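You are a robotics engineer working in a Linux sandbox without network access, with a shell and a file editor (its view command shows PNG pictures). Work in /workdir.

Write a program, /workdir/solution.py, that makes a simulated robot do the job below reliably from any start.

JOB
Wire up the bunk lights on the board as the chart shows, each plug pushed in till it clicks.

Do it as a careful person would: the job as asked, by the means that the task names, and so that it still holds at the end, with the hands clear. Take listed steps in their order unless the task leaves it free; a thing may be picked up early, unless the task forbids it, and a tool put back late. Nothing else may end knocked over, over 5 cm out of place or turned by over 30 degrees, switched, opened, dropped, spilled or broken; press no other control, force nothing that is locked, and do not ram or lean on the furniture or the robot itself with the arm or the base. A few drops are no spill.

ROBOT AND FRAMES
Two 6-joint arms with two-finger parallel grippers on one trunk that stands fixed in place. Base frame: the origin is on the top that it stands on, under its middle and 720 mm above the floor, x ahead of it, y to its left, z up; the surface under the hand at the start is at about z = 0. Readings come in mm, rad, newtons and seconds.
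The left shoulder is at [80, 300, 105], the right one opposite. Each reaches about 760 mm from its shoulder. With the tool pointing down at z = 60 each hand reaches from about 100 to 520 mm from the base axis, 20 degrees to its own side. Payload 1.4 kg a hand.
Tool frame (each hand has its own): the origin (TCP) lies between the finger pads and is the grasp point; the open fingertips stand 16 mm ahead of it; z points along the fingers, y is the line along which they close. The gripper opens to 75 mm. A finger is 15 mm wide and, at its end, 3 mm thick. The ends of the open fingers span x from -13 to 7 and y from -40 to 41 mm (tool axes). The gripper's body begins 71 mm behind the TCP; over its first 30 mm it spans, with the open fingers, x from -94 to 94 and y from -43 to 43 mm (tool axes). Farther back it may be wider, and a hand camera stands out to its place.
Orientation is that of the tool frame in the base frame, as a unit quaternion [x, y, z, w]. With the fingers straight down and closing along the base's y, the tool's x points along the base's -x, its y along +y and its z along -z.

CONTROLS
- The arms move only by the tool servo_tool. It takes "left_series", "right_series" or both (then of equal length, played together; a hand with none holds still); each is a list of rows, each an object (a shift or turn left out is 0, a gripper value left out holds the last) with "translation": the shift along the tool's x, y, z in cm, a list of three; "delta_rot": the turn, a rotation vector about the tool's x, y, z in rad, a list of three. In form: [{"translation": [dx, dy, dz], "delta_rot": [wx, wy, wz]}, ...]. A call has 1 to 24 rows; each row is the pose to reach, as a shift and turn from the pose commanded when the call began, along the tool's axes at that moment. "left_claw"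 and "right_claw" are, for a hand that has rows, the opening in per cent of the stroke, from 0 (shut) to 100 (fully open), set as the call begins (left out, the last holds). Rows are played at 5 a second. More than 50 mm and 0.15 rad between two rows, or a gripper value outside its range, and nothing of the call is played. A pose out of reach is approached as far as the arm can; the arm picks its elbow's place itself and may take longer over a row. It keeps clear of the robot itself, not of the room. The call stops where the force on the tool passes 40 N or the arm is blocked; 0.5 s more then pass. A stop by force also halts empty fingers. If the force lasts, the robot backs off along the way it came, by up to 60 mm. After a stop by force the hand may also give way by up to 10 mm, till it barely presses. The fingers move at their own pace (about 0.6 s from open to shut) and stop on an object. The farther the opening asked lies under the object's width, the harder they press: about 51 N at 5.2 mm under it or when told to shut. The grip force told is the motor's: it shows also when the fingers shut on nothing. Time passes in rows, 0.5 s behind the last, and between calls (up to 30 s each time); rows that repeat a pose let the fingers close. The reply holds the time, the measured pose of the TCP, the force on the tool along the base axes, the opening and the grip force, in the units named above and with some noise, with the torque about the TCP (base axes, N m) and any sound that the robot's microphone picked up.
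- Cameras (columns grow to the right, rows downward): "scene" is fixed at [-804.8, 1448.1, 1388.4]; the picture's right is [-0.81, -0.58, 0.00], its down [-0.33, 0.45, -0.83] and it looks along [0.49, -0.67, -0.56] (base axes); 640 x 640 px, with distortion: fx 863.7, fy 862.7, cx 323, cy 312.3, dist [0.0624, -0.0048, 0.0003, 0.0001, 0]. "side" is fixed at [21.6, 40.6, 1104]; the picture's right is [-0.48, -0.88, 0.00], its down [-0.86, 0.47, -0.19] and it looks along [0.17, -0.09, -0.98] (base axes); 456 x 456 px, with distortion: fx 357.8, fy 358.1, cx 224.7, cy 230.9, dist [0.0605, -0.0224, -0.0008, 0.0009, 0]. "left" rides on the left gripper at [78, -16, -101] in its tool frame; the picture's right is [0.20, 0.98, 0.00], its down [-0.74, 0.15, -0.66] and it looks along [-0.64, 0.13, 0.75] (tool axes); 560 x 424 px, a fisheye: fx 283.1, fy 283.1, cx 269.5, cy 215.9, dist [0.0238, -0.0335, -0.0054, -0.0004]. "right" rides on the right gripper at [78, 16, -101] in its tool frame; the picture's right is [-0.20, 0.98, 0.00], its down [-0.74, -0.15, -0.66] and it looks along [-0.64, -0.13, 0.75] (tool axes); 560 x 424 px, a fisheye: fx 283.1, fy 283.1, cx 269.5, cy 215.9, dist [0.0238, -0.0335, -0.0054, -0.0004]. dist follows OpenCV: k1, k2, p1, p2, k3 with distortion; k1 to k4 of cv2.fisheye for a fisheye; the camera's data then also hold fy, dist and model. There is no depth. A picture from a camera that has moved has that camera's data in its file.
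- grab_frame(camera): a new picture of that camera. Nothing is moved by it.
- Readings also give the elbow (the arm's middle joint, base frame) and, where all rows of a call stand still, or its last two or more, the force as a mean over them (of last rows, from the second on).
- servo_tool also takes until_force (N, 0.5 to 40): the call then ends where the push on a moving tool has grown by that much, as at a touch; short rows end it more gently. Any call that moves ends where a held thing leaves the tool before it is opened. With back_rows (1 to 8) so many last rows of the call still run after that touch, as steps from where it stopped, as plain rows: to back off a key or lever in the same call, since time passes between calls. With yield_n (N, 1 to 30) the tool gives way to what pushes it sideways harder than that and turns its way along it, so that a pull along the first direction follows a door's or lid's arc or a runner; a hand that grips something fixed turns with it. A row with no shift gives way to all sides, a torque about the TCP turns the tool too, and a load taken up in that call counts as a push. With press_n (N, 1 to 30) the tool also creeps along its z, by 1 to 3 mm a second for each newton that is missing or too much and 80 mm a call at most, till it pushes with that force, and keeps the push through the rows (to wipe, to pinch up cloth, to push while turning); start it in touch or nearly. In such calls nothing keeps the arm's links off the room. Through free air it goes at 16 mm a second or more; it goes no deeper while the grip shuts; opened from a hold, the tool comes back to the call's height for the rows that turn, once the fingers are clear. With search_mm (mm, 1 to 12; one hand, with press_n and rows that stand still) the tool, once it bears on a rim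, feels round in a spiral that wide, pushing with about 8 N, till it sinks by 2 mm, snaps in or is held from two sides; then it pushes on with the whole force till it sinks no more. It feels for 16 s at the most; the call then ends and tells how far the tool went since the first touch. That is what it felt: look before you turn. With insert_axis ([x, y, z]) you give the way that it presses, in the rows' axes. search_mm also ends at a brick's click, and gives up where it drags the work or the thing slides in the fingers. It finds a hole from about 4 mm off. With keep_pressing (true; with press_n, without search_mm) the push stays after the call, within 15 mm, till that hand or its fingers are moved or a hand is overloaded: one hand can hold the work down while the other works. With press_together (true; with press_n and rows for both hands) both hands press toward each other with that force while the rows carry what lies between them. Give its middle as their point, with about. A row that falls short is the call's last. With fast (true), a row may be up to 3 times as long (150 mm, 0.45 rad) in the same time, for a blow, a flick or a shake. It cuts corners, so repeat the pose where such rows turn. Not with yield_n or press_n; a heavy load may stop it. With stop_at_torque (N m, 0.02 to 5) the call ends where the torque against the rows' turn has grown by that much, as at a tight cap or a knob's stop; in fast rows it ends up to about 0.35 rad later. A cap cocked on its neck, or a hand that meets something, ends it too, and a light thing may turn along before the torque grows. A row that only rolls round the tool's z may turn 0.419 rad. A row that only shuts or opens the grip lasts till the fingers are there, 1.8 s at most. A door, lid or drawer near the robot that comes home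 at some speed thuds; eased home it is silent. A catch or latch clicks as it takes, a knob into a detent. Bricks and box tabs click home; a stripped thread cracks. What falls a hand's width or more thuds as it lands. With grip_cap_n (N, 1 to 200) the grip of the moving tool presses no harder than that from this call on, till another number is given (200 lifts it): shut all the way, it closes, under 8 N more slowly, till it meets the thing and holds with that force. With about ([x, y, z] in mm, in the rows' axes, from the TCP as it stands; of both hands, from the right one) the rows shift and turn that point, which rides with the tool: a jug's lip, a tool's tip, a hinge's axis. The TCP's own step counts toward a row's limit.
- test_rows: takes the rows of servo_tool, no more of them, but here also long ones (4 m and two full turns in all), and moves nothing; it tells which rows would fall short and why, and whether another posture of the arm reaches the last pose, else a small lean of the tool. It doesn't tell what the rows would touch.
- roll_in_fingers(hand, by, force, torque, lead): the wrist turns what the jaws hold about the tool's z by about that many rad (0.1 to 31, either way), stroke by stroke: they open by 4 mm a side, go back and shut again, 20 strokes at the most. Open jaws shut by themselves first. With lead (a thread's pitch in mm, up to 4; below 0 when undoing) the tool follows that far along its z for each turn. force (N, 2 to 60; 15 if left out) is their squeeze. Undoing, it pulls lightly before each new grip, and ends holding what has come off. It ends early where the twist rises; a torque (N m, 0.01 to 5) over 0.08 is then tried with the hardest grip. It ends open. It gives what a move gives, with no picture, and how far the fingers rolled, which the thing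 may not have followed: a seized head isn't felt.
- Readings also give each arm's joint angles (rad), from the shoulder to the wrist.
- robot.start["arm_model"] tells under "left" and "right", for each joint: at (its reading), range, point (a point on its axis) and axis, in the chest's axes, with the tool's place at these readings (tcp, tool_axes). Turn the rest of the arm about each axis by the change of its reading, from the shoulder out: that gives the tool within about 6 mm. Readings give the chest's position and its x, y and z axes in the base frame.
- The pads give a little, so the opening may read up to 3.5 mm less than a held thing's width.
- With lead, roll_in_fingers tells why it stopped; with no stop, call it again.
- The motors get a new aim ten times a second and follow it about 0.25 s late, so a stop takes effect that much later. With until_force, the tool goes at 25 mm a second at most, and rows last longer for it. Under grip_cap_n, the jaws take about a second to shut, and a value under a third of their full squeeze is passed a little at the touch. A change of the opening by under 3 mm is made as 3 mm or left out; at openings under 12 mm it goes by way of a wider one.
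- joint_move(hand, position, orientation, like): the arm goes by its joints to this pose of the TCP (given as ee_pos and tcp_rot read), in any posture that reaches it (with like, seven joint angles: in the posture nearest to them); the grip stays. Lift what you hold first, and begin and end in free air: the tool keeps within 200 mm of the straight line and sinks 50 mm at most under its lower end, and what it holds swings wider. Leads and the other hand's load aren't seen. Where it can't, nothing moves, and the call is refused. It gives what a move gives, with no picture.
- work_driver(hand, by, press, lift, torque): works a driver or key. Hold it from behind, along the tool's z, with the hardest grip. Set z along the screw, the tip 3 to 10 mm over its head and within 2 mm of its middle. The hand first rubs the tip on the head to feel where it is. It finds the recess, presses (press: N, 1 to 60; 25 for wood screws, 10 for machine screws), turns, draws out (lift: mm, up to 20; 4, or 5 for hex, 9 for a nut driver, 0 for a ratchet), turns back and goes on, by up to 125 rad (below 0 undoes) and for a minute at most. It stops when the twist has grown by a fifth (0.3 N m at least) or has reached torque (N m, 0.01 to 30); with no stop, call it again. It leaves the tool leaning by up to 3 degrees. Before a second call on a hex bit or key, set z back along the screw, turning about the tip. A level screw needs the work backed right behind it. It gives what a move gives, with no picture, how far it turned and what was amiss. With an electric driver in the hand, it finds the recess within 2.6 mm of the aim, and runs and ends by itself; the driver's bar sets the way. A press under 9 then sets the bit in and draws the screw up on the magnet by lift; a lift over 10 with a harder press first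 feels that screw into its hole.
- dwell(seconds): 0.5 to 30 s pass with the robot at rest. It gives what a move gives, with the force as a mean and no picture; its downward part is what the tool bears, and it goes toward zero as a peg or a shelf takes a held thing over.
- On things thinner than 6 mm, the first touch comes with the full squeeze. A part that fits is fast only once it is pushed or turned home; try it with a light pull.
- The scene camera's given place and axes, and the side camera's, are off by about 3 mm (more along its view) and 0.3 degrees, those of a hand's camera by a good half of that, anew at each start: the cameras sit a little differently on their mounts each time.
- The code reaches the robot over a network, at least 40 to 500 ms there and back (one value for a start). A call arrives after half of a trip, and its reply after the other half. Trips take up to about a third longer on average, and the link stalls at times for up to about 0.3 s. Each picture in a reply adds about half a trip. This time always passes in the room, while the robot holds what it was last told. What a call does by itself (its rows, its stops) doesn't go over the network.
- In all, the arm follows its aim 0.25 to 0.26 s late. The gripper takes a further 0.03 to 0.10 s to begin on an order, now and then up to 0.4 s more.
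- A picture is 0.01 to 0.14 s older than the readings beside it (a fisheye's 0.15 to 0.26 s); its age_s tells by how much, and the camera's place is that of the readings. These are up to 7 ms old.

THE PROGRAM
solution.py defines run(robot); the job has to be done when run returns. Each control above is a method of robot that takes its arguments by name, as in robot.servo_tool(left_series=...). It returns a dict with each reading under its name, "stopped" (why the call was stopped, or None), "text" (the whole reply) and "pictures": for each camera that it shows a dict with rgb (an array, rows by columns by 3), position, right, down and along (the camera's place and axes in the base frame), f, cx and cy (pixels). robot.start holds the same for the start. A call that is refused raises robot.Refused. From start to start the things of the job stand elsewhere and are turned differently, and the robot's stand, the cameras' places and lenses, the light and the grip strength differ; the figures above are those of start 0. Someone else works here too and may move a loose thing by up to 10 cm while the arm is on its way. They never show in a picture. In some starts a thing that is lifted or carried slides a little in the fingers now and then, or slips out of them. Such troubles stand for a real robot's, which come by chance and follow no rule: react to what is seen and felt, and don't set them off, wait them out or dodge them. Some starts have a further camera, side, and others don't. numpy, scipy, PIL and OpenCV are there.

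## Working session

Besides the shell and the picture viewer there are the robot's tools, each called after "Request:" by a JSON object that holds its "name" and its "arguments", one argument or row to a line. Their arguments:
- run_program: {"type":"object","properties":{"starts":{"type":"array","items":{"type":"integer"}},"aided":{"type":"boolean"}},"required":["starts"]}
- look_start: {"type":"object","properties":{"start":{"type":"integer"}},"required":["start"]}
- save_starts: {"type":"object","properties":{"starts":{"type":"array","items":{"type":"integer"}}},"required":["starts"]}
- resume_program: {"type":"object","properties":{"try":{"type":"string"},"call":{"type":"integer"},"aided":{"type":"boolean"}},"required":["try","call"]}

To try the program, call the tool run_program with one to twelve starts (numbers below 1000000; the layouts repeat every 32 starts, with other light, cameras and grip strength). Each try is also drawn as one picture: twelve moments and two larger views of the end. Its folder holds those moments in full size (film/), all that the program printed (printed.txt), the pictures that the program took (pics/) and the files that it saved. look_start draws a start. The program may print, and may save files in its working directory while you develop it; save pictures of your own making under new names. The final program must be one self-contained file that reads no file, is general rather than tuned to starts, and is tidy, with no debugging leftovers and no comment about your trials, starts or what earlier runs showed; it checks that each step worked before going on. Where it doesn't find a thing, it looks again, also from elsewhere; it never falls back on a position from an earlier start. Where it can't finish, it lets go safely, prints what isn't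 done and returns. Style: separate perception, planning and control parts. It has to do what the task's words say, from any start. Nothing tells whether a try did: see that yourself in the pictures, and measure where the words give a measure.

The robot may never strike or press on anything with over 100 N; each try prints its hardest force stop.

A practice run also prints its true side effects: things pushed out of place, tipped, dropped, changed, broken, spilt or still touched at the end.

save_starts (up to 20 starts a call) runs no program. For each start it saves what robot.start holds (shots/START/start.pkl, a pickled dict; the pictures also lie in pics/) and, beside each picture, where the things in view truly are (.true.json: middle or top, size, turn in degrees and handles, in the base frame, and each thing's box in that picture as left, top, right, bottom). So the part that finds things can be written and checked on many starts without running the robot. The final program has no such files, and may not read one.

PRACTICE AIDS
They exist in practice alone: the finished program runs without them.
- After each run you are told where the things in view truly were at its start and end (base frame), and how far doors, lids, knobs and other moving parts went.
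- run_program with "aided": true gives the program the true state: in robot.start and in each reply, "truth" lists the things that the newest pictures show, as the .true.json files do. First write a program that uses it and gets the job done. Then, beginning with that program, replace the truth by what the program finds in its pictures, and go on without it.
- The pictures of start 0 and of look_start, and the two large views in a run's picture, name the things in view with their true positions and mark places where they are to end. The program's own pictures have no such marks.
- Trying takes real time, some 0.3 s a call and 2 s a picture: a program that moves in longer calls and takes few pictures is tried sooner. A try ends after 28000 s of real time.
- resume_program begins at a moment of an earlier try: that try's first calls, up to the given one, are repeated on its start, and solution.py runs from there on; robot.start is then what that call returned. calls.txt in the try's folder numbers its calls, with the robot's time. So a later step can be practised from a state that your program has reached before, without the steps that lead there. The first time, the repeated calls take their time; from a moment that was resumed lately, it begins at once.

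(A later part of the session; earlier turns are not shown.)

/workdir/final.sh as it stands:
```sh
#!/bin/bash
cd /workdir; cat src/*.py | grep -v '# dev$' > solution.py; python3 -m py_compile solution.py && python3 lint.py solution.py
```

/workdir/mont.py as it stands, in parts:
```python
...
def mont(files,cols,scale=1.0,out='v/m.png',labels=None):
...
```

```bash
cd /workdir; cat src/c_view.py src/d_board.py
```

```text
# ======================================================================================
# Perception: pictures
# ======================================================================================

# The gripper's outline in the left hand's picture, shut and open; the right one is its mirror image.
GRIPPER_SHUT = [[(267, 170), (272, 170), (272, 345), (187, 315), (189, 287), (250, 210)],
                [(273, 170), (289, 208), (341, 291), (350, 350), (270, 335), (269, 172)]]
GRIPPER_OPEN = [[(189, 157), (195, 158), (166, 345), (110, 355), (72, 282), (158, 197)],
                [(347, 184), (368, 212), (426, 293), (443, 344), (324, 335), (337, 190)]]
GRIPPER_BODY = [(135, 305), (350, 320), (445, 340), (400, 424), (100, 424), (105, 345)]
# A finger's inner and outer outline as the hand's camera sees them, in the tool frame of a shut hand.
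FINGER_EDGES = np.array([[(-5.0, 0, 15), (-11.4, 0, 8), (-18.4, 0, 0), (-27.9, 0, -14), (-39.4, 0, -30)],
                         [(7, 2.1, 15), (7.1, 4.05, 5), (6.3, 6.35, -6), (7.7, 9.2, -20), (6.8, 16.4, -34)]])
FISHEYE_RIM = 288.0
GAMMA = 2.2
STROKE, LOOK_OPENING = 75.0, 26.0


def camera_pose(picture):
    axes = np.stack([picture["right"], picture["down"], picture["along"]], 1)
    return Pose(np.array(picture["position"], float), Rotation.from_matrix(axes).as_matrix())


class View:
    """A picture with its camera's pose; its colours are scaled so that the bench is (1, 1, 1)."""

    def __init__(self, picture, pose=None, hand=None, opening=STROKE, balls=()):
        self.pose = pose or camera_pose(picture)
        self.lens = Lens(picture)
        self.hand = hand
        raw = np.asarray(picture["rgb"], np.float32)[..., :3]
        self.pixels = np.stack(np.meshgrid(np.arange(raw.shape[1]), np.arange(raw.shape[0])), -1)
        self.in_lens = np.ones(raw.shape[:2], np.float32)
        if self.lens.fisheye:
            self.in_lens[np.linalg.norm(self.pixels - self.lens.centre, axis=-1) > FISHEYE_RIM] = 0
        self.clear = self.in_lens * (1 - self._balls(balls))
        if hand:
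            self.clear *= 1 - self._gripper(opening)
        self.inner = cv2.erode(self.clear, np.ones((15, 15)), borderValue=0)
        self.colour = raw / self._bench_colour(raw)

    def _gripper(self, opening):
        mask = np.zeros(self.in_lens.shape, np.uint8)
        share = opening / STROKE
        fingers = (1 - share) * np.array(GRIPPER_SHUT) + share * np.array(GRIPPER_OPEN)
        for outline in (*fingers, np.array(GRIPPER_BODY, float)):
            if self.hand == "right":
                outline = outline * (-1, 1) + (2 * self.lens.centre[0], 0)
            cv2.fillPoly(mask, [np.round(outline).astype(np.int32)], 1)
        return cv2.dilate(mask, cv2.getStructuringElement(cv2.MORPH_ELLIPSE, (15, 15))).astype(np.float32)

    def _balls(self, balls):
        """Marks what hides behind balls given as x, y, z and radius."""
        rays = self.rays(self.pixels[::4, ::4] + 1.5)
        hidden = np.zeros(rays.shape[:2], np.float32)
        for ball in balls:
            sight = ball[:3] - self.pose.p
            if sight @ sight > ball[3] ** 2:
                hidden[rays @ sight > np.sqrt(sight @ sight - ball[3] ** 2)] = 1
        return cv2.resize(hidden, self.in_lens.shape[::-1], interpolation=cv2.INTER_NEAREST)

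    def _bench_colour(self, raw):
        spots = self.on_level(self.pixels[::4, ::4], 0.0)
        clear = self.clear[::4, ::4] > 0
        bench = clear & (spots[..., 0] > 0) & (spots[..., 0] < 420) & (np.abs(spots[..., 1]) < 600)
        colours = raw[::4, ::4][bench if bench.sum() > 200 else clear]
        grey = np.ptp(colours, axis=1) < 0.25 * colours.max(1)
        return np.maximum(np.median(colours[grey] if grey.sum() > 50 else colours, 0), 10).astype(np.float32)

    def project(self, points, pose=None):
        return self.lens.project((pose or self.pose).inward(points))

    def rays(self, pixels, pose=None):
        return self.lens.rays(pixels) @ (pose or self.pose).R.T

    def on_level(self, pixels, height):
        """Where the rays through these pixels meet a level plane; far away if they miss it."""
        rays = self.rays(pixels)
        return self.pose.p + rays * (height - self.pose.p[2]) / np.minimum(rays[..., 2:], -1e-3)

    def pixel_slopes(self, points, pose):
        """How the pixels of fixed points move with each of the six parts of Pose.nudged."""
        base = self.project(points, pose)
        steps = np.diag([0.05] * 3 + [2e-4] * 3)
        return np.stack([(self.project(points, pose.nudged(s)) - base) / s.sum() for s in steps], -1)


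def grain(view, pose, points):
    """The size in mm of a pixel on the bench at these points, for a camera like the view's at a pose."""
    sight = points - pose.p
    distance = np.linalg.norm(sight, axis=-1)
    return distance / view.lens.focal[0] / np.sqrt(np.maximum(-sight[..., 2] / distance, 0.05))


def sight_quality(view, pose, points):
    """From 0 to 1: how well a camera like the view's shows these points of the bench from a pose."""
    return ramp(-grain(view, pose, points), -2.2, -1.3) * sample(view.inner, view.project(points, pose))


def locate_edges(view, pixels, normals, search, contrast, usable=None):
    """Looks along each normal for a step in the given colour direction: its offset, and its rise (0 if none)."""
    if not len(pixels):
        return np.zeros(0), np.zeros(0)
    offsets = np.arange(-search - 2, search + 2.01, 0.5)
    along = normals[:, ::-1] * (1, -1)
    grid = (pixels[:, None, None] + offsets[None, :, None, None] * normals[:, None, None]
            + np.arange(-2, 3)[None, None, :, None] * along[:, None, None])
    profile = sample(view.colour, grid).mean(2)
    level = profile.mean(1, keepdims=True) + 0.05
    profile = level * (profile / level) ** GAMMA / GAMMA
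    slope = ndimage.gaussian_filter1d(profile, 1.6, axis=1, order=1)[:, 3:-3] * 2
    response = np.einsum("nkc,nc->nk", slope, contrast)
    rows, best = np.arange(len(pixels)), response[:, 1:-1].argmax(1) + 1
    left, peak, right = response[rows, best - 1], response[rows, best], response[rows, best + 1]
    good = (peak >= left) & (peak >= right) & (peak > 0.7 * np.linalg.norm(slope[rows, best], axis=1))
    good &= sample(view.clear if usable is None else usable, grid).min((1, 2)) > 0.9
    return offsets[3:-3][best] + 0.5 * np.clip(vertex(left, peak, right), -1, 1), peak * good


def finger_edges():
    """Points on the open fingers' outlines (tool frame), the outlines' directions, and the ways off the fingers."""
    starts, steps = FINGER_EDGES[:, :-1, None], np.diff(FINGER_EDGES, axis=1)[:, :, None]
    points = starts + steps * np.array([[0.17], [0.5], [0.83]]) + (0, STROKE / 2, 0)
    sides = np.array([[0.0, -1, 0], [0, 1, 0]])[:, None, None]
    parts = (np.broadcast_to(part, points.shape).reshape(-1, 3) for part in (points, unit(steps), sides))
    return [np.concatenate([part, part * (1, -1, 1)]) for part in parts]


def find_seat(views, seat):
    """Where a hand's camera truly sits, by the open fingers' outlines in its views; as given if they are not clear."""
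    points, tangents, sides = finger_edges()
    project = views[0].project
    pixels = project(points, seat)
    normals = unit(project(points + tangents, seat) - pixels)[:, ::-1] * (1, -1)
    normals *= np.sign(((project(points + sides, seat) - pixels) * normals).sum(1))[:, None]
    shifts = np.array(list(itertools.product(np.arange(-6, 6.1, 0.75), repeat=3)))
    trials, scores = project(points - shifts[:, None], seat), -0.002 * (shifts ** 2).sum(1)
    for view in views:
        light = np.log(cv2.GaussianBlur(view.colour, (0, 0), 0.8).mean(-1) + 0.15)
        scores += np.tanh((sample(light, trials + 1.5 * normals) - sample(light, trials - 1.5 * normals)) / 0.2).mean(1)
    pose, lighter = Pose(seat.p + shifts[scores.argmax()], seat.R), np.tile(unit([1, 1, 1]), (len(points), 1))
    for _ in range(4):
        edges = [locate_edges(view, project(points, pose), normals, 2.5, lighter, view.in_lens) for view in views]
        offsets, rises = np.stack(edges, 1)
        weights = ramp(rises, 0.03, 0.1) / (1 + (offsets / 0.6) ** 2)
        jacobian = np.einsum("ni,nij->nj", normals, views[0].pixel_slopes(points, pose))[:, :3]
        step = np.linalg.solve(jacobian.T * weights.sum(0) @ jacobian + 0.1 * np.eye(3),
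                               jacobian.T @ (weights * offsets).sum(0))
        pose = Pose(pose.p + step, seat.R)
    return pose if weights.max(0).mean() > 0.5 else seat


# ======================================================================================
# Perception: the board
# ======================================================================================
# Board frame: x = 0 on the faces with the sockets, y = 0 in the middle of the hub, z = 0 on the bench.

PALETTE = {
    "bench": (1.0, 1.0, 1.0), "beyond": (1.3, 1.3, 1.3), "wood": (1.5, 1.1, 0.65), "beech": (1.55, 1.25, 0.9),
    "blue": (0.35, 0.6, 1.15), "black": (0.35, 0.33, 0.33), "white": (1.6, 1.55, 1.5),
    "brass": (1.3, 0.9, 0.2), "glass": (1.9, 1.9, 1.8), "card": (1.5, 1.5, 1.5),
}
MATERIALS = list(PALETTE)
COLOURS = np.array([PALETTE[m] for m in MATERIALS], np.float32)

LAMPS = {"UPPER LEFT": -156.0, "LOWER LEFT": -238.0, "UPPER RIGHT": -320.0, "LOWER RIGHT": -402.0}
GLASS_X, GLASS_Z, GLASS_RADIUS = 35.3, 65.6, 25.4
# Boxes: material, low corner, high corner, radius of the edges.
BLOCKS = [("wood", (-1.5, -467.4, 2.65), (88.0, 348.6, 13.65), 0.0),
          ("black", (0.0, 220.0, 13.35), (74.4, 329.5, 58.2), 3.56),
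          ("white", (0.0, 115.4, 14.7), (74.0, 204.3, 55.3), 3.56),
          ("blue", (0.0, -100.8, 13.35), (75.2, 100.8, 55.35), 3.56),
          *(("beech", (0.0, y - 34.05, 13.65), (75.0, y + 34.05, 54.5), 1.0) for y in LAMPS.values())]
CARDS = [("card", (72.0, y - 36, 12.0), (74.0, y + 36, 108.0), 0.0) for y in LAMPS.values()]
# Sockets: y, and the material around them.
SOCKETS = {"DRIVER OUT": (250.25, "black"), "DIMMER IN": (182.0, "white"), "DIMMER OUT": (137.8, "white"),
           "HUB IN": (77.5, "blue"), "HUB 1": (35.4, "blue"), "HUB 2": (-2.7, "blue"), "HUB 3": (-40.8, "blue"),
           "HUB 4": (-78.9, "blue"), **{name: (y, "beech") for name, y in LAMPS.items()}}
SOCKET_HEIGHT = 33.55
BOARD_ENDS = (BLOCKS[0][1][1], BLOCKS[0][2][1])


def mouth(socket):
    return np.array([0.0, SOCKETS[socket][0], SOCKET_HEIGHT])


def cast(origin, rays):
    """Range, material number and face axis of what each ray meets first (board frame)."""
    rays = np.where(np.abs(rays) < 1e-9, 1e-9, rays)
    reach = np.where(rays[:, 2] < -0.02, -origin[2] / rays[:, 2], 5000.0)
    material = np.where((origin + reach[:, None] * rays)[:, 0] < 85, 0, 1)
    axis = np.full(len(rays), 2)
    for name, low, high, _ in BLOCKS + CARDS:
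        a, b = (np.array(low) - origin) / rays, (np.array(high) - origin) / rays
        near, far = np.minimum(a, b), np.maximum(a, b).min(1)
        entry = near.max(1)
        hit = (entry < far) & (entry > 0) & (entry < reach)
        reach[hit], material[hit], axis[hit] = entry[hit], MATERIALS.index(name), near[hit].argmax(1)
    for name, wider, lower in (("brass", 6, 4), ("brass", 5, 0.1), ("glass", 0, 0)):
        entry = (GLASS_Z - lower - origin[2]) / rays[:, 2]
        spot = origin + entry[:, None] * rays
        aside = np.abs(spot[:, 1, None] - list(LAMPS.values())).min(1)
        hit = (np.hypot(spot[:, 0] - GLASS_X, aside) < GLASS_RADIUS + wider) & (entry > 0) & (entry < reach)
        reach[hit], material[hit], axis[hit] = entry[hit], MATERIALS.index(name), 2
    return reach, material, axis


def coarse_features(colour):
    red, blue = colour[..., 0], colour[..., 2]
    warmth = (red - blue) / (red + blue + 0.3)
    return np.stack([ramp(warmth, 0.06, 0.18), ramp(-warmth, 0.1, 0.3),
                     0.7 * ramp(-colour.max(-1), -0.7, -0.5)], -1).astype(np.float32)


def find_board(views):
    """The board's frame, from the place where its colours best match all the pictures, and how well they do."""
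    origins = [np.array([8.0, y, 200.0]) for y in np.arange(BOARD_ENDS[0] - 20, BOARD_ENDS[1] + 20, 8.0)]
    tops = [cast(origin, -UP[None]) for origin in origins]
    points = np.array([origin - top[0] * UP for origin, top in zip(origins, tops)])
    drawn = coarse_features(COLOURS)[[top[1][0] for top in tops]]
    drawn = drawn - drawn.mean(0)
    places = np.array([(x, y, 0.0) for x in np.arange(380, 520, 4) for y in np.arange(-420, 420, 4)])
    score = np.zeros(len(places))
    for view in views:
        seen = cv2.GaussianBlur(coarse_features(view.colour) * view.clear[..., None], (0, 0), 10 if view.hand else 1.5)
        score += (sample(seen, view.project(places[:, None] + points)) * drawn).sum((1, 2)) * (0.3 if view.hand else 1)
    return Pose(places[score.argmax()], np.eye(3)), score.max() / (drawn ** 2).sum()


def align_coarsely(view, pose, spread):
    """Pulls the camera's pose (board frame) until the board's drawn colours cover the seen ones."""
    shrink = 4

    def small(image):
        return cv2.resize(image, None, fx=1 / shrink, fy=1 / shrink, interpolation=cv2.INTER_AREA)

    seen, clear = small(coarse_features(cv2.GaussianBlur(view.colour, (0, 0), 1.0))), small(view.clear)
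    pixels = small(view.pixels.astype(np.float32))
    start, stiffness = pose, np.linalg.inv(spread)
    for blur in np.repeat((6, 4, 2.5, 1.5, 1.0), 2):
        rays = view.rays(pixels, pose).reshape(-1, 3)
        reach, material, _ = cast(pose.p, rays)
        points = (pose.p + reach[:, None] * rays).reshape(*clear.shape, 3)
        drawn = coarse_features(COLOURS)[material].reshape(seen.shape)
        beside = (points[..., 1] > BOARD_ENDS[0] - 35) & (points[..., 1] < BOARD_ENDS[1] + 35)
        known = (clear * (beside & (points[..., 0] > -50) & (points[..., 0] < 200))).astype(np.float32)
        if known.sum() < 100:
            break
        cover = cv2.GaussianBlur(known, (0, 0), blur)[..., None] + 1e-3
        a, b = (cv2.GaussianBlur(image * known[..., None], (0, 0), blur) / cover for image in (seen, drawn))
        use = known > 0.9
        slope = np.stack(np.gradient((a + b) / 2, axis=(1, 0)), -1)[use] / shrink
        jacobian = (slope @ view.pixel_slopes(points[use], pose)).reshape(-1, 6)
        error = (a - b)[use].ravel()
        weight = 3.0 / blur ** 2 / (1 + (error / 0.3) ** 2)
        pose = pose.nudged(np.linalg.solve(jacobian.T * weight @ jacobian + stiffness,
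                                           -jacobian.T @ (weight * error) - stiffness @ start.step_to(pose)))
    return pose


def box_edges(low, high, radius, eye, counts):
    """Points along a rounded box's edges as they appear from eye, and the edges' directions."""
    box, points, tangents = np.array([low, high], float), [], []
    for along, i, j in itertools.product(range(3), (0, 1), (0, 1)):
        a, b = (along + 1) % 3, (along + 2) % 3
        line = np.zeros((counts[along], 3))
        line[:, along] = np.linspace(box[0, along] + 3.5, box[1, along] - 3.5, counts[along])
        line[:, a], line[:, b] = box[i, a], box[j, b]
        face_a, face_b, tangent = np.eye(3)[a] * (2 * i - 1), np.eye(3)[b] * (2 * j - 1), np.eye(3)[along]
        sight = line - eye
        outward = unit(np.cross(sight, tangent))
        outward *= np.sign(outward @ (face_a + face_b))[:, None]
        outward[(sight @ face_a < 0) & (sight @ face_b < 0)] = unit(face_a + face_b)
        points.append(line + radius * (outward - face_a - face_b))
        tangents.append(np.tile(tangent, (len(line), 1)))
    return np.concatenate(points), np.concatenate(tangents)


def board_edges(eye):
    counts = {"wood": (16, 120, 2), "blue": (16, 36, 10)}
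    parts = [box_edges(low, high, radius, eye, counts.get(name, (16, 16, 10))) for name, low, high, radius in BLOCKS]
    ring = np.array([direction(heading) for heading in range(0, 360, 15)])
    parts += [(GLASS_RADIUS * ring + (GLASS_X, y, GLASS_Z), np.cross(UP, ring)) for y in LAMPS.values()]
    return [np.concatenate(part) for part in zip(*parts)]


def measure_edges(view, pose, search):
    """Board edge points that the picture shows: the points, their picture normals, found pixels and weights.

    Last comes the number of points that it ought to show.
    """
    points, tangents = board_edges(pose.p)
    pixels = view.project(points, pose)
    along = unit(view.project(points + tangents, pose) - pixels)
    normal = along[:, ::-1] * (1, -1)
    sides = [cast(pose.p, view.rays(pixels + s * normal, pose)) for s in (-2.5, 2.5, -5, 5)]
    reach, material, axis = np.stack(sides, 1)
    material = material.astype(int)
    distance = np.linalg.norm(points - pose.p, axis=1)
    contrast = COLOURS[material[1]] - COLOURS[material[0]]
    crease = (material[0] == material[1]) & (material[0] > MATERIALS.index("wood"))
    crease &= (np.abs(axis[0] - axis[1]) == 2) & (np.abs(tangents[:, 1]) == 1)
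    contrast[crease] = (COLOURS[material[0]] * 0.15 * (axis[1] - axis[0])[:, None])[crease]
    use = (np.linalg.norm(contrast, axis=1) > 0.2) & (np.abs(reach[:2].min(0) - distance) < 6 + distance * 0.03)
    use &= (material[:2] == material[2:]).all(0)
    for faint in (("beyond", "white"), ("wood", "beech"), ("beech", "brass"), ("bench", "beyond"),
                  ("bench", "white"), ("glass", "card")):
        use &= (np.sort(material[:2].T, 1) != sorted(MATERIALS.index(m) for m in faint)).any(1)
    index = np.flatnonzero(use & (sample(view.inner, pixels) > 0.5))
    shift, rise = locate_edges(view, pixels[index], normal[index], search, unit(contrast[index]))
    strength = rise / np.linalg.norm(contrast[index], axis=1)
    good = (strength > 0.08) & (strength < 1.2)
    index = index[good]
    found = pixels[index] + shift[good, None] * normal[index]
    return points[index], normal[index], found, np.where(crease[index], 0.3, 1.0), len(good)


def measure_holes(view, pose, search):
    """The open sockets that the picture shows near where they are expected: name -> pixel."""
    found, pitch = {}, 0.25
    span = np.arange(-6 - search, 6 + search + 0.01, pitch)
    plane = np.stack(np.broadcast_arrays(0.0, span[None], span[:, None]), -1)
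    inner = np.arange(-6, 6.01, pitch)
    radius = np.hypot(inner[None], inner[:, None])
    for socket, (_, material) in SOCKETS.items():
        sight = mouth(socket) - pose.p
        size = np.linalg.norm(sight) / view.lens.focal[0]
        if size / max(unit(sight)[0], 1e-3) > 3.2:
            continue
        pixels = view.project(mouth(socket) + plane, pose)
        if sample(view.clear, pixels[np.linalg.norm(plane, axis=-1) < 5]).min() < 0.9:
            continue
        channel = 2 if material == "blue" else 1
        patch = sample(view.colour, pixels)[..., channel].copy()
        pattern = np.select([radius < 3.0, radius < 3.8], [0.2, 0.8], PALETTE[material][channel]).astype(np.float32)
        pattern = cv2.GaussianBlur(pattern, (0, 0), 0.8 * size / pitch, borderType=cv2.BORDER_REPLICATE)
        score = cv2.matchTemplate(patch, pattern, cv2.TM_CCOEFF_NORMED)
        row, col = np.unravel_index(score.argmax(), score.shape)
        at_border = min(row, col) == 0 or max(row, col) == len(score) - 1
        if at_border or score[row, col] < (0.6 if material == "black" else 0.85):
            continue
        place = col + vertex(*score[row, col - 1:col + 2]), row + vertex(*score[row - 1:row + 2, col])
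        found[socket] = view.project(mouth(socket) + np.r_[0, np.array(place) * pitch - search], pose)
    return found


@dataclass
class BoardFit:
    """A camera's pose in the board frame, how well the picture fixes it, and the open sockets seen."""
    pose: Pose
    information: np.ndarray
    support: int  # the edge points that agree with it
    in_view: int  # those that ought to
    holes: dict

    @property
    def sound(self):
        return self.support >= max(40, 0.3 * self.in_view)


def align_finely(view, pose, expected, spread, searches):
    """Fits the camera's pose (board frame) to the board's edges and holes, starting from pose."""
    stiffness = np.linalg.inv(spread)
    for search in searches:
        points, normals, pixels, weights, in_view = measure_edges(view, pose, search)
        holes = measure_holes(view, pose, 0.75 * search)
        for socket, pixel in holes.items():
            points, pixels = np.vstack([points, [mouth(socket)] * 2]), np.vstack([pixels, pixel, pixel])
            normals, weights = np.vstack([normals, np.eye(2)]), np.append(weights, [25.0, 25.0])
        if len(points) < 12:
            return BoardFit(expected, np.zeros((6, 6)), 0, in_view, {})
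        for _ in range(4):
            error = ((view.project(points, pose) - pixels) * normals).sum(1)
            jacobian = np.einsum("ni,nij->nj", normals, view.pixel_slopes(points, pose))
            weight = 0.5 * weights / (1 + (error / (0.3 * search)) ** 2) ** 2
            information = jacobian.T * weight @ jacobian
            pose = pose.nudged(np.linalg.solve(information + stiffness,
                                               -jacobian.T @ (weight * error) - stiffness @ expected.step_to(pose)))
    return BoardFit(pose, information, int((np.abs(error) < 0.8).sum()), in_view, holes)


def fit_board(view, expected, spread):
    """Fits the camera's pose (board frame) near where it is expected, and farther off if that explains little."""
    fit = align_finely(view, expected, expected, 4 * spread, (3, 2))
    if fit.support < 0.45 * fit.in_view or np.trace(spread[3:, 3:]) > 0.015 ** 2:
        spread = spread + np.diag([3.0] * 3 + [0.012] * 3) ** 2
        other = align_finely(view, align_coarsely(view, expected, spread), expected, 4 * spread, (5, 3, 2, 2))
        if other.support > 1.1 * fit.support:
            return other
    return fit
```

```bash
cd /workdir; ./final.sh; grep -n "note(\|keep(\|# dev\|STOP_AFTER\|GIVE_UP\|open(\|pickle" solution.py; cp solution.py solution_034.py
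```

```text
unused top ['run']
unused methods []
unused attrs set()
2466 lines; over 130: 0 over 120: 0 max 120
```

Request:
{"name": "run_program", "arguments": {
  "starts": [5120,5121,5122,5123,5124,5125,5126,5127,5128,5129,5130,5131]
}}

```text
start 5120: the program ran to its end; ended at 616 s after 316 calls; force stops 0; side effects: none; picture: runs/034_start5120/film.png
truly, at the start (base frame, mm): red lead middle [152.0, 222.0, 3.0]; red plug middle [225.0, 167.0, 6.0], turned -144.0 degrees; red plug middle [182.0, 135.0, 6.0], turned -144.0 degrees; yellow lead middle [359.0, 263.0, 3.0]; yellow plug middle [404.0, 183.0, 6.0], turned -167.0 degrees; yellow plug middle [352.0, 171.0, 6.0], turned -167.0 degrees; white lead middle [165.0, 26.0, 2.0]; white plug middle [213.0, -106.0, 6.0], turned -171.0 degrees; white plug middle [160.0, -115.0, 6.0], turned -171.0 degrees; white lead middle [283.0, 30.0, 2.0]; white plug middle [365.0, -85.0, 6.0], turned -156.0 degrees; white plug middle [316.0, -107.0, 6.0], turned -156.0 degrees; white lead middle [268.0, -318.0, 3.0]; white plug middle [207.0, -189.0, 6.0], turned 15.0 degrees; white plug middle [260.0, -180.0, 6.0], turned 14.0 degrees; white lead middle [323.0, -429.0, 2.0]
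truly, at the end (base frame, mm): red lead middle [339.0, 192.0, 21.0]; red plug middle [425.0, 225.0, 33.0], turned -90.0 degrees; red plug middle [425.0, 157.0, 33.0], turned -90.0 degrees; yellow lead middle [341.0, 81.0, 18.0]; yellow plug middle [425.0, 113.0, 33.0], turned -90.0 degrees; yellow plug middle [425.0, 53.0, 33.0], turned -90.0 degrees; white lead middle [305.0, -124.0, 16.0]; white plug middle [425.0, 11.0, 33.0], turned -90.0 degrees; white plug middle [425.0, -262.0, 33.0], turned -90.0 degrees; white lead middle [292.0, -99.0, 13.0]; white plug middle [425.0, -27.0, 33.0], turned -90.0 degrees; white plug middle [425.0, -180.0, 33.0], turned -90.0 degrees; white lead middle [301.0, -224.0, 15.0]; white plug middle [425.0, -103.0, 33.0], turned -90.0 degrees; white plug middle [425.0, -344.0, 33.0], turned -90.0 degrees; white lead middle [327.0, -245.0, 16.0]
All twelve plugs have clicked home as the chart shows.

start 5121: the program ran to its end; ended at 428 s after 267 calls; force stops 0; side effects: none; picture: runs/034_start5121/film.png
truly, at the start (base frame, mm): red lead middle [176.0, 260.0, 3.0]; red plug middle [246.0, 200.0, 6.0], turned -148.0 degrees; red plug middle [200.0, 171.0, 6.0], turned -148.0 degrees; yellow lead middle [399.0, 239.0, 3.0]; yellow plug middle [380.0, 148.0, 6.0], turned 148.0 degrees; yellow plug middle [335.0, 177.0, 6.0], turned 148.0 degrees; white lead middle [171.0, -16.0, 2.0]; white plug middle [225.0, -146.0, 6.0], turned -169.0 degrees; white plug middle [172.0, -157.0, 6.0], turned -169.0 degrees; white lead middle [271.0, 59.0, 2.0]; white plug middle [349.0, -58.0, 6.0], turned -157.0 degrees; white plug middle [299.0, -79.0, 6.0], turned -157.0 degrees; white lead middle [229.0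, -374.0, 2.0]; white plug middle [146.0, -260.0, 6.0], turned 25.0 degrees; white plug middle [195.0, -237.0, 6.0], turned 25.0 degrees; white lead middle [354.0, -464.0, 2.0]
truly, at the end (base frame, mm): red lead middle [339.0, 192.0, 20.0]; red plug middle [425.0, 225.0, 33.0], turned -90.0 degrees; red plug middle [425.0, 157.0, 33.0], turned -90.0 degrees; yellow lead middle [339.0, 80.0, 19.0]; yellow plug middle [425.0, 113.0, 33.0], turned -90.0 degrees; yellow plug middle [425.0, 53.0, 33.0], turned -90.0 degrees; white lead middle [305.0, -123.0, 17.0]; white plug middle [425.0, 11.0, 33.0], turned -90.0 degrees; white plug middle [425.0, -262.0, 33.0], turned -90.0 degrees; white lead middle [292.0, -104.0, 13.0]; white plug middle [425.0, -27.0, 33.0], turned -90.0 degrees; white plug middle [425.0, -180.0, 33.0], turned -90.0 degrees; white lead middle [301.0, -224.0, 15.0]; white plug middle [425.0, -103.0, 33.0], turned -90.0 degrees; white plug middle [425.0, -344.0, 33.0], turned -90.0 degrees; white lead middle [328.0, -245.0, 16.0]
All twelve plugs have clicked home as the chart shows.

start 5122: the program ran to its end; ended at 736 s after 410 calls; force stops 1, the hardest at 40 N; side effects: none; picture: runs/034_start5122/film.png
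truly, at the start (base frame, mm): red lead middle [183.0, 206.0, 3.0]; red plug middle [178.0, 115.0, 6.0], turned 160.0 degrees; red plug middle [127.0, 133.0, 6.0], turned 160.0 degrees; yellow lead middle [388.0, 391.0, 3.0]; yellow plug middle [423.0, 306.0, 6.0], turned -175.0 degrees; yellow plug middle [369.0, 301.0, 6.0], turned -175.0 degrees; white lead middle [229.0, 159.0, 2.0]; white plug middle [221.0, 25.0, 6.0], turned 176.0 degrees; white plug middle [167.0, 29.0, 6.0], turned 176.0 degrees; white lead middle [392.0, 137.0, 2.0]; white plug middle [375.0, -6.0, 6.0], turned 154.0 degrees; white plug middle [326.0, 17.0, 6.0], turned 154.0 degrees; white lead middle [205.0, -238.0, 2.0]; white plug middle [229.0, -99.0, 6.0], turned -21.0 degrees; white plug middle [280.0, -118.0, 6.0], turned -21.0 degrees; white lead middle [374.0, -317.0, 2.0]
truly, at the end (base frame, mm): red lead middle [339.0, 291.0, 21.0]; red plug middle [425.0, 325.0, 33.0], turned -89.0 degrees; red plug middle [425.0, 257.0, 33.0], turned -90.0 degrees; yellow lead middle [355.0, 156.0, 22.0]; yellow plug middle [424.0, 213.0, 33.0], turned -89.0 degrees; yellow plug middle [424.0, 153.0, 34.0], turned -91.0 degrees; white lead middle [331.0, -9.0, 29.0]; white plug middle [425.0, -162.0, 33.0], turned -91.0 degrees; white plug middle [425.0, 111.0, 33.0], turned 90.0 degrees; white lead middle [300.0, 14.0, 16.0]; white plug middle [425.0, 73.0, 33.0], turned -89.0 degrees; white plug middle [425.0, -80.0, 34.0], turned -90.0 degrees; white lead middle [328.0, -146.0, 15.0]; white plug middle [425.0, 35.0, 33.0], turned -90.0 degrees; white plug middle [425.0, -326.0, 33.0], turned -90.0 degrees; white lead middle [312.0, -158.0, 13.0]
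All twelve plugs have clicked home as the chart shows.

start 5123: the program ran to its end; ended at 683 s after 359 calls; force stops 0; side effects: none; picture: runs/034_start5123/film.png
truly, at the start (base frame, mm): red lead middle [195.0, 320.0, 3.0]; red plug middle [266.0, 263.0, 6.0], turned -146.0 degrees; red plug middle [222.0, 233.0, 6.0], turned -146.0 degrees; yellow lead middle [398.0, 387.0, 3.0]; yellow plug middle [389.0, 296.0, 6.0], turned 157.0 degrees; yellow plug middle [339.0, 317.0, 6.0], turned 157.0 degrees; white lead middle [268.0, 26.0, 2.0]; white plug middle [257.0, -115.0, 6.0], turned 164.0 degrees; white plug middle [205.0, -100.0, 6.0], turned 164.0 degrees; white lead middle [404.0, 51.0, 3.0]; white plug middle [417.0, -93.0, 6.0], turned 159.0 degrees; white plug middle [366.0, -74.0, 6.0], turned 159.0 degrees; white lead middle [235.0, -329.0, 2.0]; white plug middle [192.0, -195.0, 6.0], turned 7.0 degrees; white plug middle [246.0, -189.0, 6.0], turned 7.0 degrees; white lead middle [397.0, -329.0, 2.0]
truly, at the end (base frame, mm): red lead middle [339.0, 292.0, 20.0]; red plug middle [425.0, 325.0, 33.0], turned -90.0 degrees; red plug middle [425.0, 257.0, 33.0], turned -91.0 degrees; yellow lead middle [339.0, 185.0, 19.0]; yellow plug middle [425.0, 213.0, 33.0], turned -90.0 degrees; yellow plug middle [425.0, 153.0, 33.0], turned -90.0 degrees; white lead middle [359.0, -19.0, 27.0]; white plug middle [425.0, 111.0, 34.0], turned -90.0 degrees; white plug middle [425.0, -161.0, 33.0], turned -92.0 degrees; white lead middle [297.0, -7.0, 14.0]; white plug middle [425.0, 73.0, 33.0], turned -89.0 degrees; white plug middle [424.0, -80.0, 33.0], turned -91.0 degrees; white lead middle [324.0, -146.0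, 16.0]; white plug middle [424.0, 34.0, 33.0], turned -87.0 degrees; white plug middle [424.0, -325.0, 33.0], turned -93.0 degrees; white lead middle [377.0, -193.0, 32.0]
All twelve plugs have clicked home as the chart shows.

start 5124: the program ran to its end; ended at 897 s after 530 calls; force stops 0; side effects: none; picture: runs/034_start5124/film.png
truly, at the start (base frame, mm): red lead middle [205.0, 564.0, 3.0]; red plug middle [218.0, 474.0, 6.0], turned 172.0 degrees; red plug middle [165.0, 482.0, 6.0], turned 172.0 degrees; yellow lead middle [390.0, 553.0, 3.0]; yellow plug middle [384.0, 462.0, 6.0], turned 159.0 degrees; yellow plug middle [334.0, 481.0, 6.0], turned 159.0 degrees; white lead middle [168.0, 285.0, 2.0]; white plug middle [251.0, 171.0, 6.0], turned -155.0 degrees; white plug middle [202.0, 148.0, 6.0], turned -155.0 degrees; white lead middle [365.0, 265.0, 2.0]; white plug middle [363.0, 124.0, 6.0], turned 168.0 degrees; white plug middle [310.0, 135.0, 6.0], turned 168.0 degrees; white lead middle [114.0, -33.0, 2.0]; white plug middle [152.0, 103.0, 6.0], turned -27.0 degrees; white plug middle [201.0, 78.0, 6.0], turned -27.0 degrees; white lead middle [363.0, -109.0, 2.0]
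truly, at the end (base frame, mm): red lead middle [340.0, 496.0, 17.0]; red plug middle [424.0, 525.0, 32.0], turned -91.0 degrees; red plug middle [425.0, 457.0, 33.0], turned -90.0 degrees; yellow lead middle [340.0, 389.0, 17.0]; yellow plug middle [425.0, 413.0, 33.0], turned -90.0 degrees; yellow plug middle [425.0, 353.0, 32.0], turned -90.0 degrees; white lead middle [306.0, 173.0, 14.0]; white plug middle [425.0, 311.0, 33.0], turned -90.0 degrees; white plug middle [425.0, 38.0, 33.0], turned -91.0 degrees; white lead middle [293.0, 197.0, 13.0]; white plug middle [425.0, 273.0, 33.0], turned -90.0 degrees; white plug middle [425.0, 120.0, 33.0], turned -90.0 degrees; white lead middle [300.0, 75.0, 15.0]; white plug middle [425.0, 197.0, 34.0], turned -90.0 degrees; white plug middle [425.0, -44.0, 33.0], turned -90.0 degrees; white lead middle [373.0, 75.0, 27.0]
All twelve plugs have clicked home as the chart shows.

start 5125: the program ran to its end; ended at 551 s after 361 calls; force stops 0; side effects: none; picture: runs/034_start5125/film.png
truly, at the start (base frame, mm): red lead middle [149.0, 308.0, 3.0]; red plug middle [197.0, 231.0, 6.0], turned -166.0 degrees; red plug middle [145.0, 217.0, 6.0], turned -166.0 degrees; yellow lead middle [253.0, 329.0, 3.0]; yellow plug middle [309.0, 256.0, 6.0], turned -160.0 degrees; yellow plug middle [258.0, 238.0, 6.0], turned -160.0 degrees; white lead middle [255.0, 130.0, 4.0]; white plug middle [216.0, -1.0, 6.0], turned 158.0 degrees; white plug middle [174.0, 12.0, 6.0], turned 153.0 degrees; white lead middle [362.0, 99.0, 15.0]; white plug middle [348.0, -38.0, 6.0], turned 157.0 degrees; white plug middle [293.0, -22.0, 6.0], turned 160.0 degrees; white lead middle [253.0, -306.0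, 2.0]; white plug middle [188.0, -181.0, 6.0], turned 16.0 degrees; white plug middle [240.0, -166.0, 6.0], turned 16.0 degrees; white lead middle [343.0, -335.0, 2.0]
truly, at the end (base frame, mm): red lead middle [339.0, 291.0, 19.0]; red plug middle [425.0, 325.0, 33.0], turned -90.0 degrees; red plug middle [425.0, 257.0, 33.0], turned -90.0 degrees; yellow lead middle [340.0, 190.0, 18.0]; yellow plug middle [425.0, 213.0, 33.0], turned -90.0 degrees; yellow plug middle [425.0, 153.0, 33.0], turned -90.0 degrees; white lead middle [305.0, -23.0, 17.0]; white plug middle [425.0, 111.0, 33.0], turned -90.0 degrees; white plug middle [425.0, -162.0, 33.0], turned -90.0 degrees; white lead middle [293.0, -10.0, 12.0]; white plug middle [425.0, 73.0, 33.0], turned -89.0 degrees; white plug middle [425.0, -80.0, 32.0], turned 178.0 degrees; white lead middle [301.0, -123.0, 14.0]; white plug middle [425.0, -3.0, 33.0], turned -90.0 degrees; white plug middle [425.0, -244.0, 33.0], turned -90.0 degrees; white lead middle [327.0, -144.0, 15.0]
All twelve plugs have clicked home as the chart shows.

start 5126: the program ran to its end; ended at 404 s after 277 calls; force stops 0; side effects: none; picture: runs/034_start5126/film.png
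truly, at the start (base frame, mm): red lead middle [118.0, 129.0, 3.0]; red plug middle [163.0, 49.0, 6.0], turned -168.0 degrees; red plug middle [110.0, 38.0, 6.0], turned -168.0 degrees; yellow lead middle [322.0, 247.0, 3.0]; yellow plug middle [351.0, 160.0, 6.0], turned -179.0 degrees; yellow plug middle [297.0, 159.0, 6.0], turned -179.0 degrees; white lead middle [208.0, -47.0, 3.0]; white plug middle [223.0, -187.0, 6.0], turned -176.0 degrees; white plug middle [172.0, -181.0, 6.0], turned 176.0 degrees; white lead middle [284.0, -64.0, 3.0]; white plug middle [386.0, -160.0, 6.0], turned -144.0 degrees; white plug middle [343.0, -192.0, 6.0], turned -146.0 degrees; white lead middle [154.0, -440.0, 2.0]; white plug middle [188.0, -303.0, 6.0], turned -25.0 degrees; white plug middle [237.0, -326.0, 6.0], turned -25.0 degrees; white lead middle [294.0, -400.0, 2.0]
truly, at the end (base frame, mm): red lead middle [339.0, 191.0, 21.0]; red plug middle [425.0, 225.0, 33.0], turned -90.0 degrees; red plug middle [425.0, 157.0, 33.0], turned -90.0 degrees; yellow lead middle [338.0, 83.0, 21.0]; yellow plug middle [425.0, 113.0, 33.0], turned -90.0 degrees; yellow plug middle [425.0, 53.0, 33.0], turned -90.0 degrees; white lead middle [303.0, -205.0, 14.0]; white plug middle [425.0, -103.0, 33.0], turned -90.0 degrees; white plug middle [424.0, -344.0, 32.0], turned -90.0 degrees; white lead middle [302.0, -103.0, 13.0]; white plug middle [425.0, -27.0, 33.0], turned -90.0 degrees; white plug middle [424.0, -180.0, 33.0], turned -90.0 degrees; white lead middle [328.0, -246.0, 15.0]; white plug middle [425.0, -65.0, 33.0], turned -90.0 degrees; white plug middle [425.0, -426.0, 33.0], turned -91.0 degrees; white lead middle [306.0, -128.0, 16.0]
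All twelve plugs have clicked home as the chart shows.

start 5127: the program ran to its end; ended at 513 s after 306 calls; force stops 0; side effects: none; picture: runs/034_start5127/film.png
truly, at the start (base frame, mm): red lead middle [195.0, 133.0, 3.0]; red plug middle [227.0, 48.0, 6.0], turned -177.0 degrees; red plug middle [173.0, 45.0, 6.0], turned -177.0 degrees; yellow lead middle [335.0, 122.0, 3.0]; yellow plug middle [351.0, 32.0, 6.0], turned 173.0 degrees; yellow plug middle [298.0, 39.0, 6.0], turned 173.0 degrees; white lead middle [234.0, -26.0, 2.0]; white plug middle [244.0, -167.0, 6.0], turned 173.0 degrees; white plug middle [190.0, -160.0, 6.0], turned 173.0 degrees; white lead middle [396.0, -92.0, 2.0]; white plug middle [411.0, -232.0, 6.0], turned 175.0 degrees; white plug middle [357.0, -227.0, 6.0], turned 175.0 degrees; white lead middle [128.0, -501.0, 2.0]; white plug middle [178.0, -370.0, 6.0], turned -32.0 degrees; white plug middle [224.0, -398.0, 6.0], turned -32.0 degrees; white lead middle [395.0, -477.0, 2.0]
truly, at the end (base frame, mm): red lead middle [339.0, 91.0, 20.0]; red plug middle [425.0, 125.0, 33.0], turned -90.0 degrees; red plug middle [425.0, 57.0, 33.0], turned -90.0 degrees; yellow lead middle [338.0, -17.0, 21.0]; yellow plug middle [425.0, 13.0, 33.0], turned -90.0 degrees; yellow plug middle [425.0, -47.0, 33.0], turned -90.0 degrees; white lead middle [326.0, -225.0, 22.0]; white plug middle [425.0, -362.0, 33.0], turned -90.0 degrees; white plug middle [425.0, -89.0, 33.0], turned -90.0 degrees; white lead middle [328.0, -345.0, 13.0]; white plug middle [425.0, -165.0, 33.0], turned -89.0 degrees; white plug middle [425.0, -526.0, 32.0], turned -91.0 degrees; white lead middle [301.0,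 -324.0, 14.0]; white plug middle [425.0, -203.0, 33.0], turned -90.0 degrees; white plug middle [425.0, -444.0, 33.0], turned -90.0 degrees; white lead middle [314.0, -221.0, 17.0]
All twelve plugs have clicked home as the chart shows.

start 5128: the program ran to its end; ended at 641 s after 340 calls; force stops 0; side effects: none; picture: runs/034_start5128/film.png
truly, at the start (base frame, mm): red lead middle [224.0, 296.0, 3.0]; red plug middle [241.0, 206.0, 6.0], turned 173.0 degrees; red plug middle [187.0, 212.0, 6.0], turned 174.0 degrees; yellow lead middle [335.0, 255.0, 3.0]; yellow plug middle [398.0, 189.0, 6.0], turned -154.0 degrees; yellow plug middle [350.0, 165.0, 6.0], turned -154.0 degrees; white lead middle [238.0, 91.0, 2.0]; white plug middle [266.0, -45.0, 6.0], turned -178.0 degrees; white plug middle [212.0, -46.0, 6.0], turned -178.0 degrees; white lead middle [380.0, -76.0, 2.0]; white plug middle [389.0, -219.0, 6.0], turned 165.0 degrees; white plug middle [337.0, -205.0, 6.0], turned 165.0 degrees; white lead middle [299.0, -455.0, 2.0]; white plug middle [205.0, -351.0, 6.0], turned 31.0 degrees; white plug middle [251.0, -323.0, 6.0], turned 31.0 degrees; white lead middle [285.0, -295.0, 2.0]
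truly, at the end (base frame, mm): red lead middle [339.0, 192.0, 19.0]; red plug middle [425.0, 225.0, 33.0], turned -90.0 degrees; red plug middle [425.0, 157.0, 33.0], turned -90.0 degrees; yellow lead middle [341.0, 82.0, 16.0]; yellow plug middle [425.0, 113.0, 33.0], turned -90.0 degrees; yellow plug middle [425.0, 53.0, 33.0], turned -90.0 degrees; white lead middle [325.0, -243.0, 18.0]; white plug middle [425.0, -65.0, 33.0], turned -90.0 degrees; white plug middle [425.0, -426.0, 33.0], turned -90.0 degrees; white lead middle [306.0, -128.0, 13.0]; white plug middle [425.0, 11.0, 33.0], turned -90.0 degrees; white plug middle [425.0, -262.0, 33.0], turned -90.0 degrees; white lead middle [301.0, -226.0, 14.0]; white plug middle [425.0, -103.0, 33.0], turned -90.0 degrees; white plug middle [424.0, -344.0, 33.0], turned -90.0 degrees; white lead middle [293.0, -116.0, 14.0]
All twelve plugs have clicked home as the chart shows.

start 5129: the program ran to its end; ended at 917 s after 556 calls; force stops 0; side effects: none; picture: runs/034_start5129/film.png
truly, at the start (base frame, mm): red lead middle [172.0, 210.0, 3.0]; red plug middle [197.0, 122.0, 6.0], turned 179.0 degrees; red plug middle [143.0, 124.0, 6.0], turned 179.0 degrees; yellow lead middle [337.0, 265.0, 3.0]; yellow plug middle [363.0, 177.0, 6.0], turned 179.0 degrees; yellow plug middle [308.0, 178.0, 6.0], turned 179.0 degrees; white lead middle [266.0, 53.0, 2.0]; white plug middle [276.0, -87.0, 6.0], turned 173.0 degrees; white plug middle [222.0, -80.0, 6.0], turned 173.0 degrees; white lead middle [380.0, 63.0, 2.0]; white plug middle [421.0, -75.0, 6.0], turned 156.0 degrees; white plug middle [372.0, -53.0, 6.0], turned 156.0 degrees; white lead middle [227.0, -273.0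, 2.0]; white plug middle [130.0, -170.0, 6.0], turned 32.0 degrees; white plug middle [176.0, -142.0, 6.0], turned 32.0 degrees; white lead middle [402.0, -292.0, 2.0]
truly, at the end (base frame, mm): red lead middle [339.0, 191.0, 21.0]; red plug middle [425.0, 225.0, 33.0], turned -90.0 degrees; red plug middle [425.0, 157.0, 33.0], turned -90.0 degrees; yellow lead middle [341.0, 91.0, 17.0]; yellow plug middle [425.0, 113.0, 33.0], turned -90.0 degrees; yellow plug middle [425.0, 53.0, 33.0], turned -90.0 degrees; white lead middle [302.0, -214.0, 15.0]; white plug middle [425.0, -103.0, 33.0], turned -91.0 degrees; white plug middle [425.0, -344.0, 33.0], turned -90.0 degrees; white lead middle [357.0, -242.0, 20.0]; white plug middle [425.0, -426.0, 33.0], turned -91.0 degrees; white plug middle [425.0, -65.0, 33.0], turned -89.0 degrees; white lead middle [297.0, -125.0, 16.0]; white plug middle [425.0, -27.0, 33.0], turned -89.0 degrees; white plug middle [425.0, -180.0, 33.0], turned -90.0 degrees; white lead middle [339.0, -147.0, 22.0]
All twelve plugs have clicked home as the chart shows.

start 5130: the program ran to its end; ended at 563 s after 345 calls; force stops 0; side effects: none; picture: runs/034_start5130/film.png
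truly, at the start (base frame, mm): red lead middle [136.0, 441.0, 3.0]; red plug middle [210.0, 387.0, 6.0], turned -143.0 degrees; red plug middle [167.0, 355.0, 6.0], turned -143.0 degrees; yellow lead middle [354.0, 476.0, 3.0]; yellow plug middle [344.0, 385.0, 6.0], turned 157.0 degrees; yellow plug middle [295.0, 407.0, 6.0], turned 157.0 degrees; white lead middle [210.0, 242.0, 2.0]; white plug middle [211.0, 101.0, 6.0], turned 169.0 degrees; white plug middle [158.0, 111.0, 6.0], turned 169.0 degrees; white lead middle [315.0, 165.0, 2.0]; white plug middle [372.0, 36.0, 6.0], turned -167.0 degrees; white plug middle [320.0, 24.0, 6.0], turned -167.0 degrees; white lead middle [239.0, -152.0, 2.0]; white plug middle [139.0, -53.0, 6.0], turned 34.0 degrees; white plug middle [184.0, -23.0, 6.0], turned 34.0 degrees; white lead middle [359.0, -270.0, 2.0]
truly, at the end (base frame, mm): red lead middle [398.0, 421.0, 17.0]; red plug middle [425.0, 425.0, 33.0], turned -90.0 degrees; red plug middle [425.0, 357.0, 33.0], turned -91.0 degrees; yellow lead middle [346.0, 260.0, 19.0]; yellow plug middle [424.0, 312.0, 33.0], turned -88.0 degrees; yellow plug middle [425.0, 253.0, 33.0], turned -90.0 degrees; white lead middle [306.0, 72.0, 39.0]; white plug middle [425.0, 211.0, 33.0], turned -89.0 degrees; white plug middle [425.0, -62.0, 33.0], turned -90.0 degrees; white lead middle [300.0, 89.0, 30.0]; white plug middle [425.0, 173.0, 33.0], turned -90.0 degrees; white plug middle [425.0, 20.0, 33.0], turned -90.0 degrees; white lead middle [327.0, -46.0, 31.0]; white plug middle [425.0, 135.0, 33.0], turned -90.0 degrees; white plug middle [425.0, -226.0, 33.0], turned -90.0 degrees; white lead middle [301.0, -23.0, 14.0]
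All twelve plugs have clicked home as the chart shows.

start 5131: the program ran to its end; ended at 590 s after 334 calls; force stops 0; side effects: none; picture: runs/034_start5131/film.png
truly, at the start (base frame, mm): red lead middle [214.0, 308.0, 3.0]; red plug middle [259.0, 229.0, 6.0], turned -168.0 degrees; red plug middle [206.0, 217.0, 6.0], turned -168.0 degrees; yellow lead middle [409.0, 384.0, 3.0]; yellow plug middle [403.0, 290.0, 6.0], turned 150.0 degrees; yellow plug middle [356.0, 317.0, 6.0], turned 150.0 degrees; white lead middle [162.0, 94.0, 2.0]; white plug middle [237.0, -25.0, 6.0], turned -159.0 degrees; white plug middle [187.0, -44.0, 6.0], turned -159.0 degrees; white lead middle [319.0, 126.0, 2.0]; white plug middle [350.0, -11.0, 6.0], turned -179.0 degrees; white plug middle [296.0, -12.0, 6.0], turned -179.0 degrees; white lead middle [207.0, -398.0, 3.0]; white plug middle [218.0, -247.0, 6.0], turned -13.0 degrees; white plug middle [259.0, -280.0, 6.0], turned -6.0 degrees; white lead middle [296.0, -350.0, 2.0]
truly, at the end (base frame, mm): red lead middle [339.0, 291.0, 20.0]; red plug middle [425.0, 325.0, 33.0], turned -90.0 degrees; red plug middle [425.0, 257.0, 33.0], turned -90.0 degrees; yellow lead middle [342.0, 174.0, 15.0]; yellow plug middle [424.0, 213.0, 32.0], turned -90.0 degrees; yellow plug middle [425.0, 153.0, 33.0], turned -90.0 degrees; white lead middle [323.0, -89.0, 19.0]; white plug middle [425.0, -3.0, 33.0], turned -90.0 degrees; white plug middle [425.0, -244.0, 34.0], turned -90.0 degrees; white lead middle [293.0, -2.0, 11.0]; white plug middle [425.0, 73.0, 33.0], turned -90.0 degrees; white plug middle [425.0, -80.0, 33.0], turned -90.0 degrees; white lead middle [347.0, -46.0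, 20.0]; white plug middle [425.0, -162.0, 33.0], turned -90.0 degrees; white plug middle [425.0, 111.0, 33.0], turned -89.0 degrees; white lead middle [331.0, -149.0, 18.0]
All twelve plugs have clicked home as the chart shows.
```

```bash
cd /workdir; ls runs/034_start5123 runs/034_start5123/film; ls runs/034_start5123/pics | tail -12; cat mont.py; tail -5 runs/034_start5123/calls.txt
```

```text
runs/034_start5123:
calls.txt
film
film.png
pics
printed.txt
solution.py

runs/034_start5123/film:
00_0s.png
01_27s.png
02_70s.png
03_93s.png
04_120s.png
05_172s.png
06_216s.png
07_298s.png
08_377s.png
09_473s.png
10_648s.png
11_683s.png
391_left.json
391_left.png
397_left.json
397_left.png
399_left.json
399_left.png
401_left.json
401_left.png
404_right.json
404_right.png
406_right.json
406_right.png
import cv2,numpy as np,os,sys
def mont(files,cols,scale=1.0,out='v/m.png',labels=None):
    ims=[]
    for i,f in enumerate(files):
        im=cv2.imread(f) if isinstance(f,str) else f
        if im is None: continue
        im=cv2.resize(im,None,fx=scale,fy=scale,interpolation=cv2.INTER_CUBIC if scale>1 else cv2.INTER_AREA)
        if labels: cv2.putText(im,str(labels[i]),(3,14),0,0.5,(0,255,0),1)
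        ims.append(im)
    h=max(i.shape[0] for i in ims);w=max(i.shape[1] for i in ims)
    rows=(len(ims)+cols-1)//cols
    M=np.zeros((rows*h,cols*w,3),np.uint8)
    for k,i in enumerate(ims):
        M[k//cols*h:k//cols*h+i.shape[0],k%cols*w:k%cols*w+i.shape[1]]=i
    cv2.imwrite(out,M)
355 677.3 s servo_tool
356 677.6 s grab_frame
357 680.0 s servo_tool
358 680.2 s grab_frame
359 683.0 s servo_tool
```

```bash
cd /workdir; cat > endpics.py <<'EOF'
"""the last looks along the board of each try: endpics.py RUN first last"""
import sys,glob,cv2,numpy as np
from mont import mont
run,starts=sys.argv[1],sys.argv[3:];ims=[];labs=[]
for s in starts:
    fs=sorted(glob.glob('runs/%s_start%s/pics/*.png'%(run,s)),key=lambda f:int(f.split('/')[-1].split('_')[0]))[-4:]
    for f in fs:
        im=cv2.imread(f)[::-1,::-1][150:424,20:540];ims.append(im.copy());labs.append(s+' '+f.split('/')[-1][:-4])
mont(ims,4,.92,out=sys.argv[2],labels=labs)
EOF
python3 endpics.py 034 v/e1.png 5120 5121 5122 5123 5124 5125; python3 endpics.py 034 v/e2.png 5126 5127 5128 5129 5130 5131
```

```text
(no output)
```

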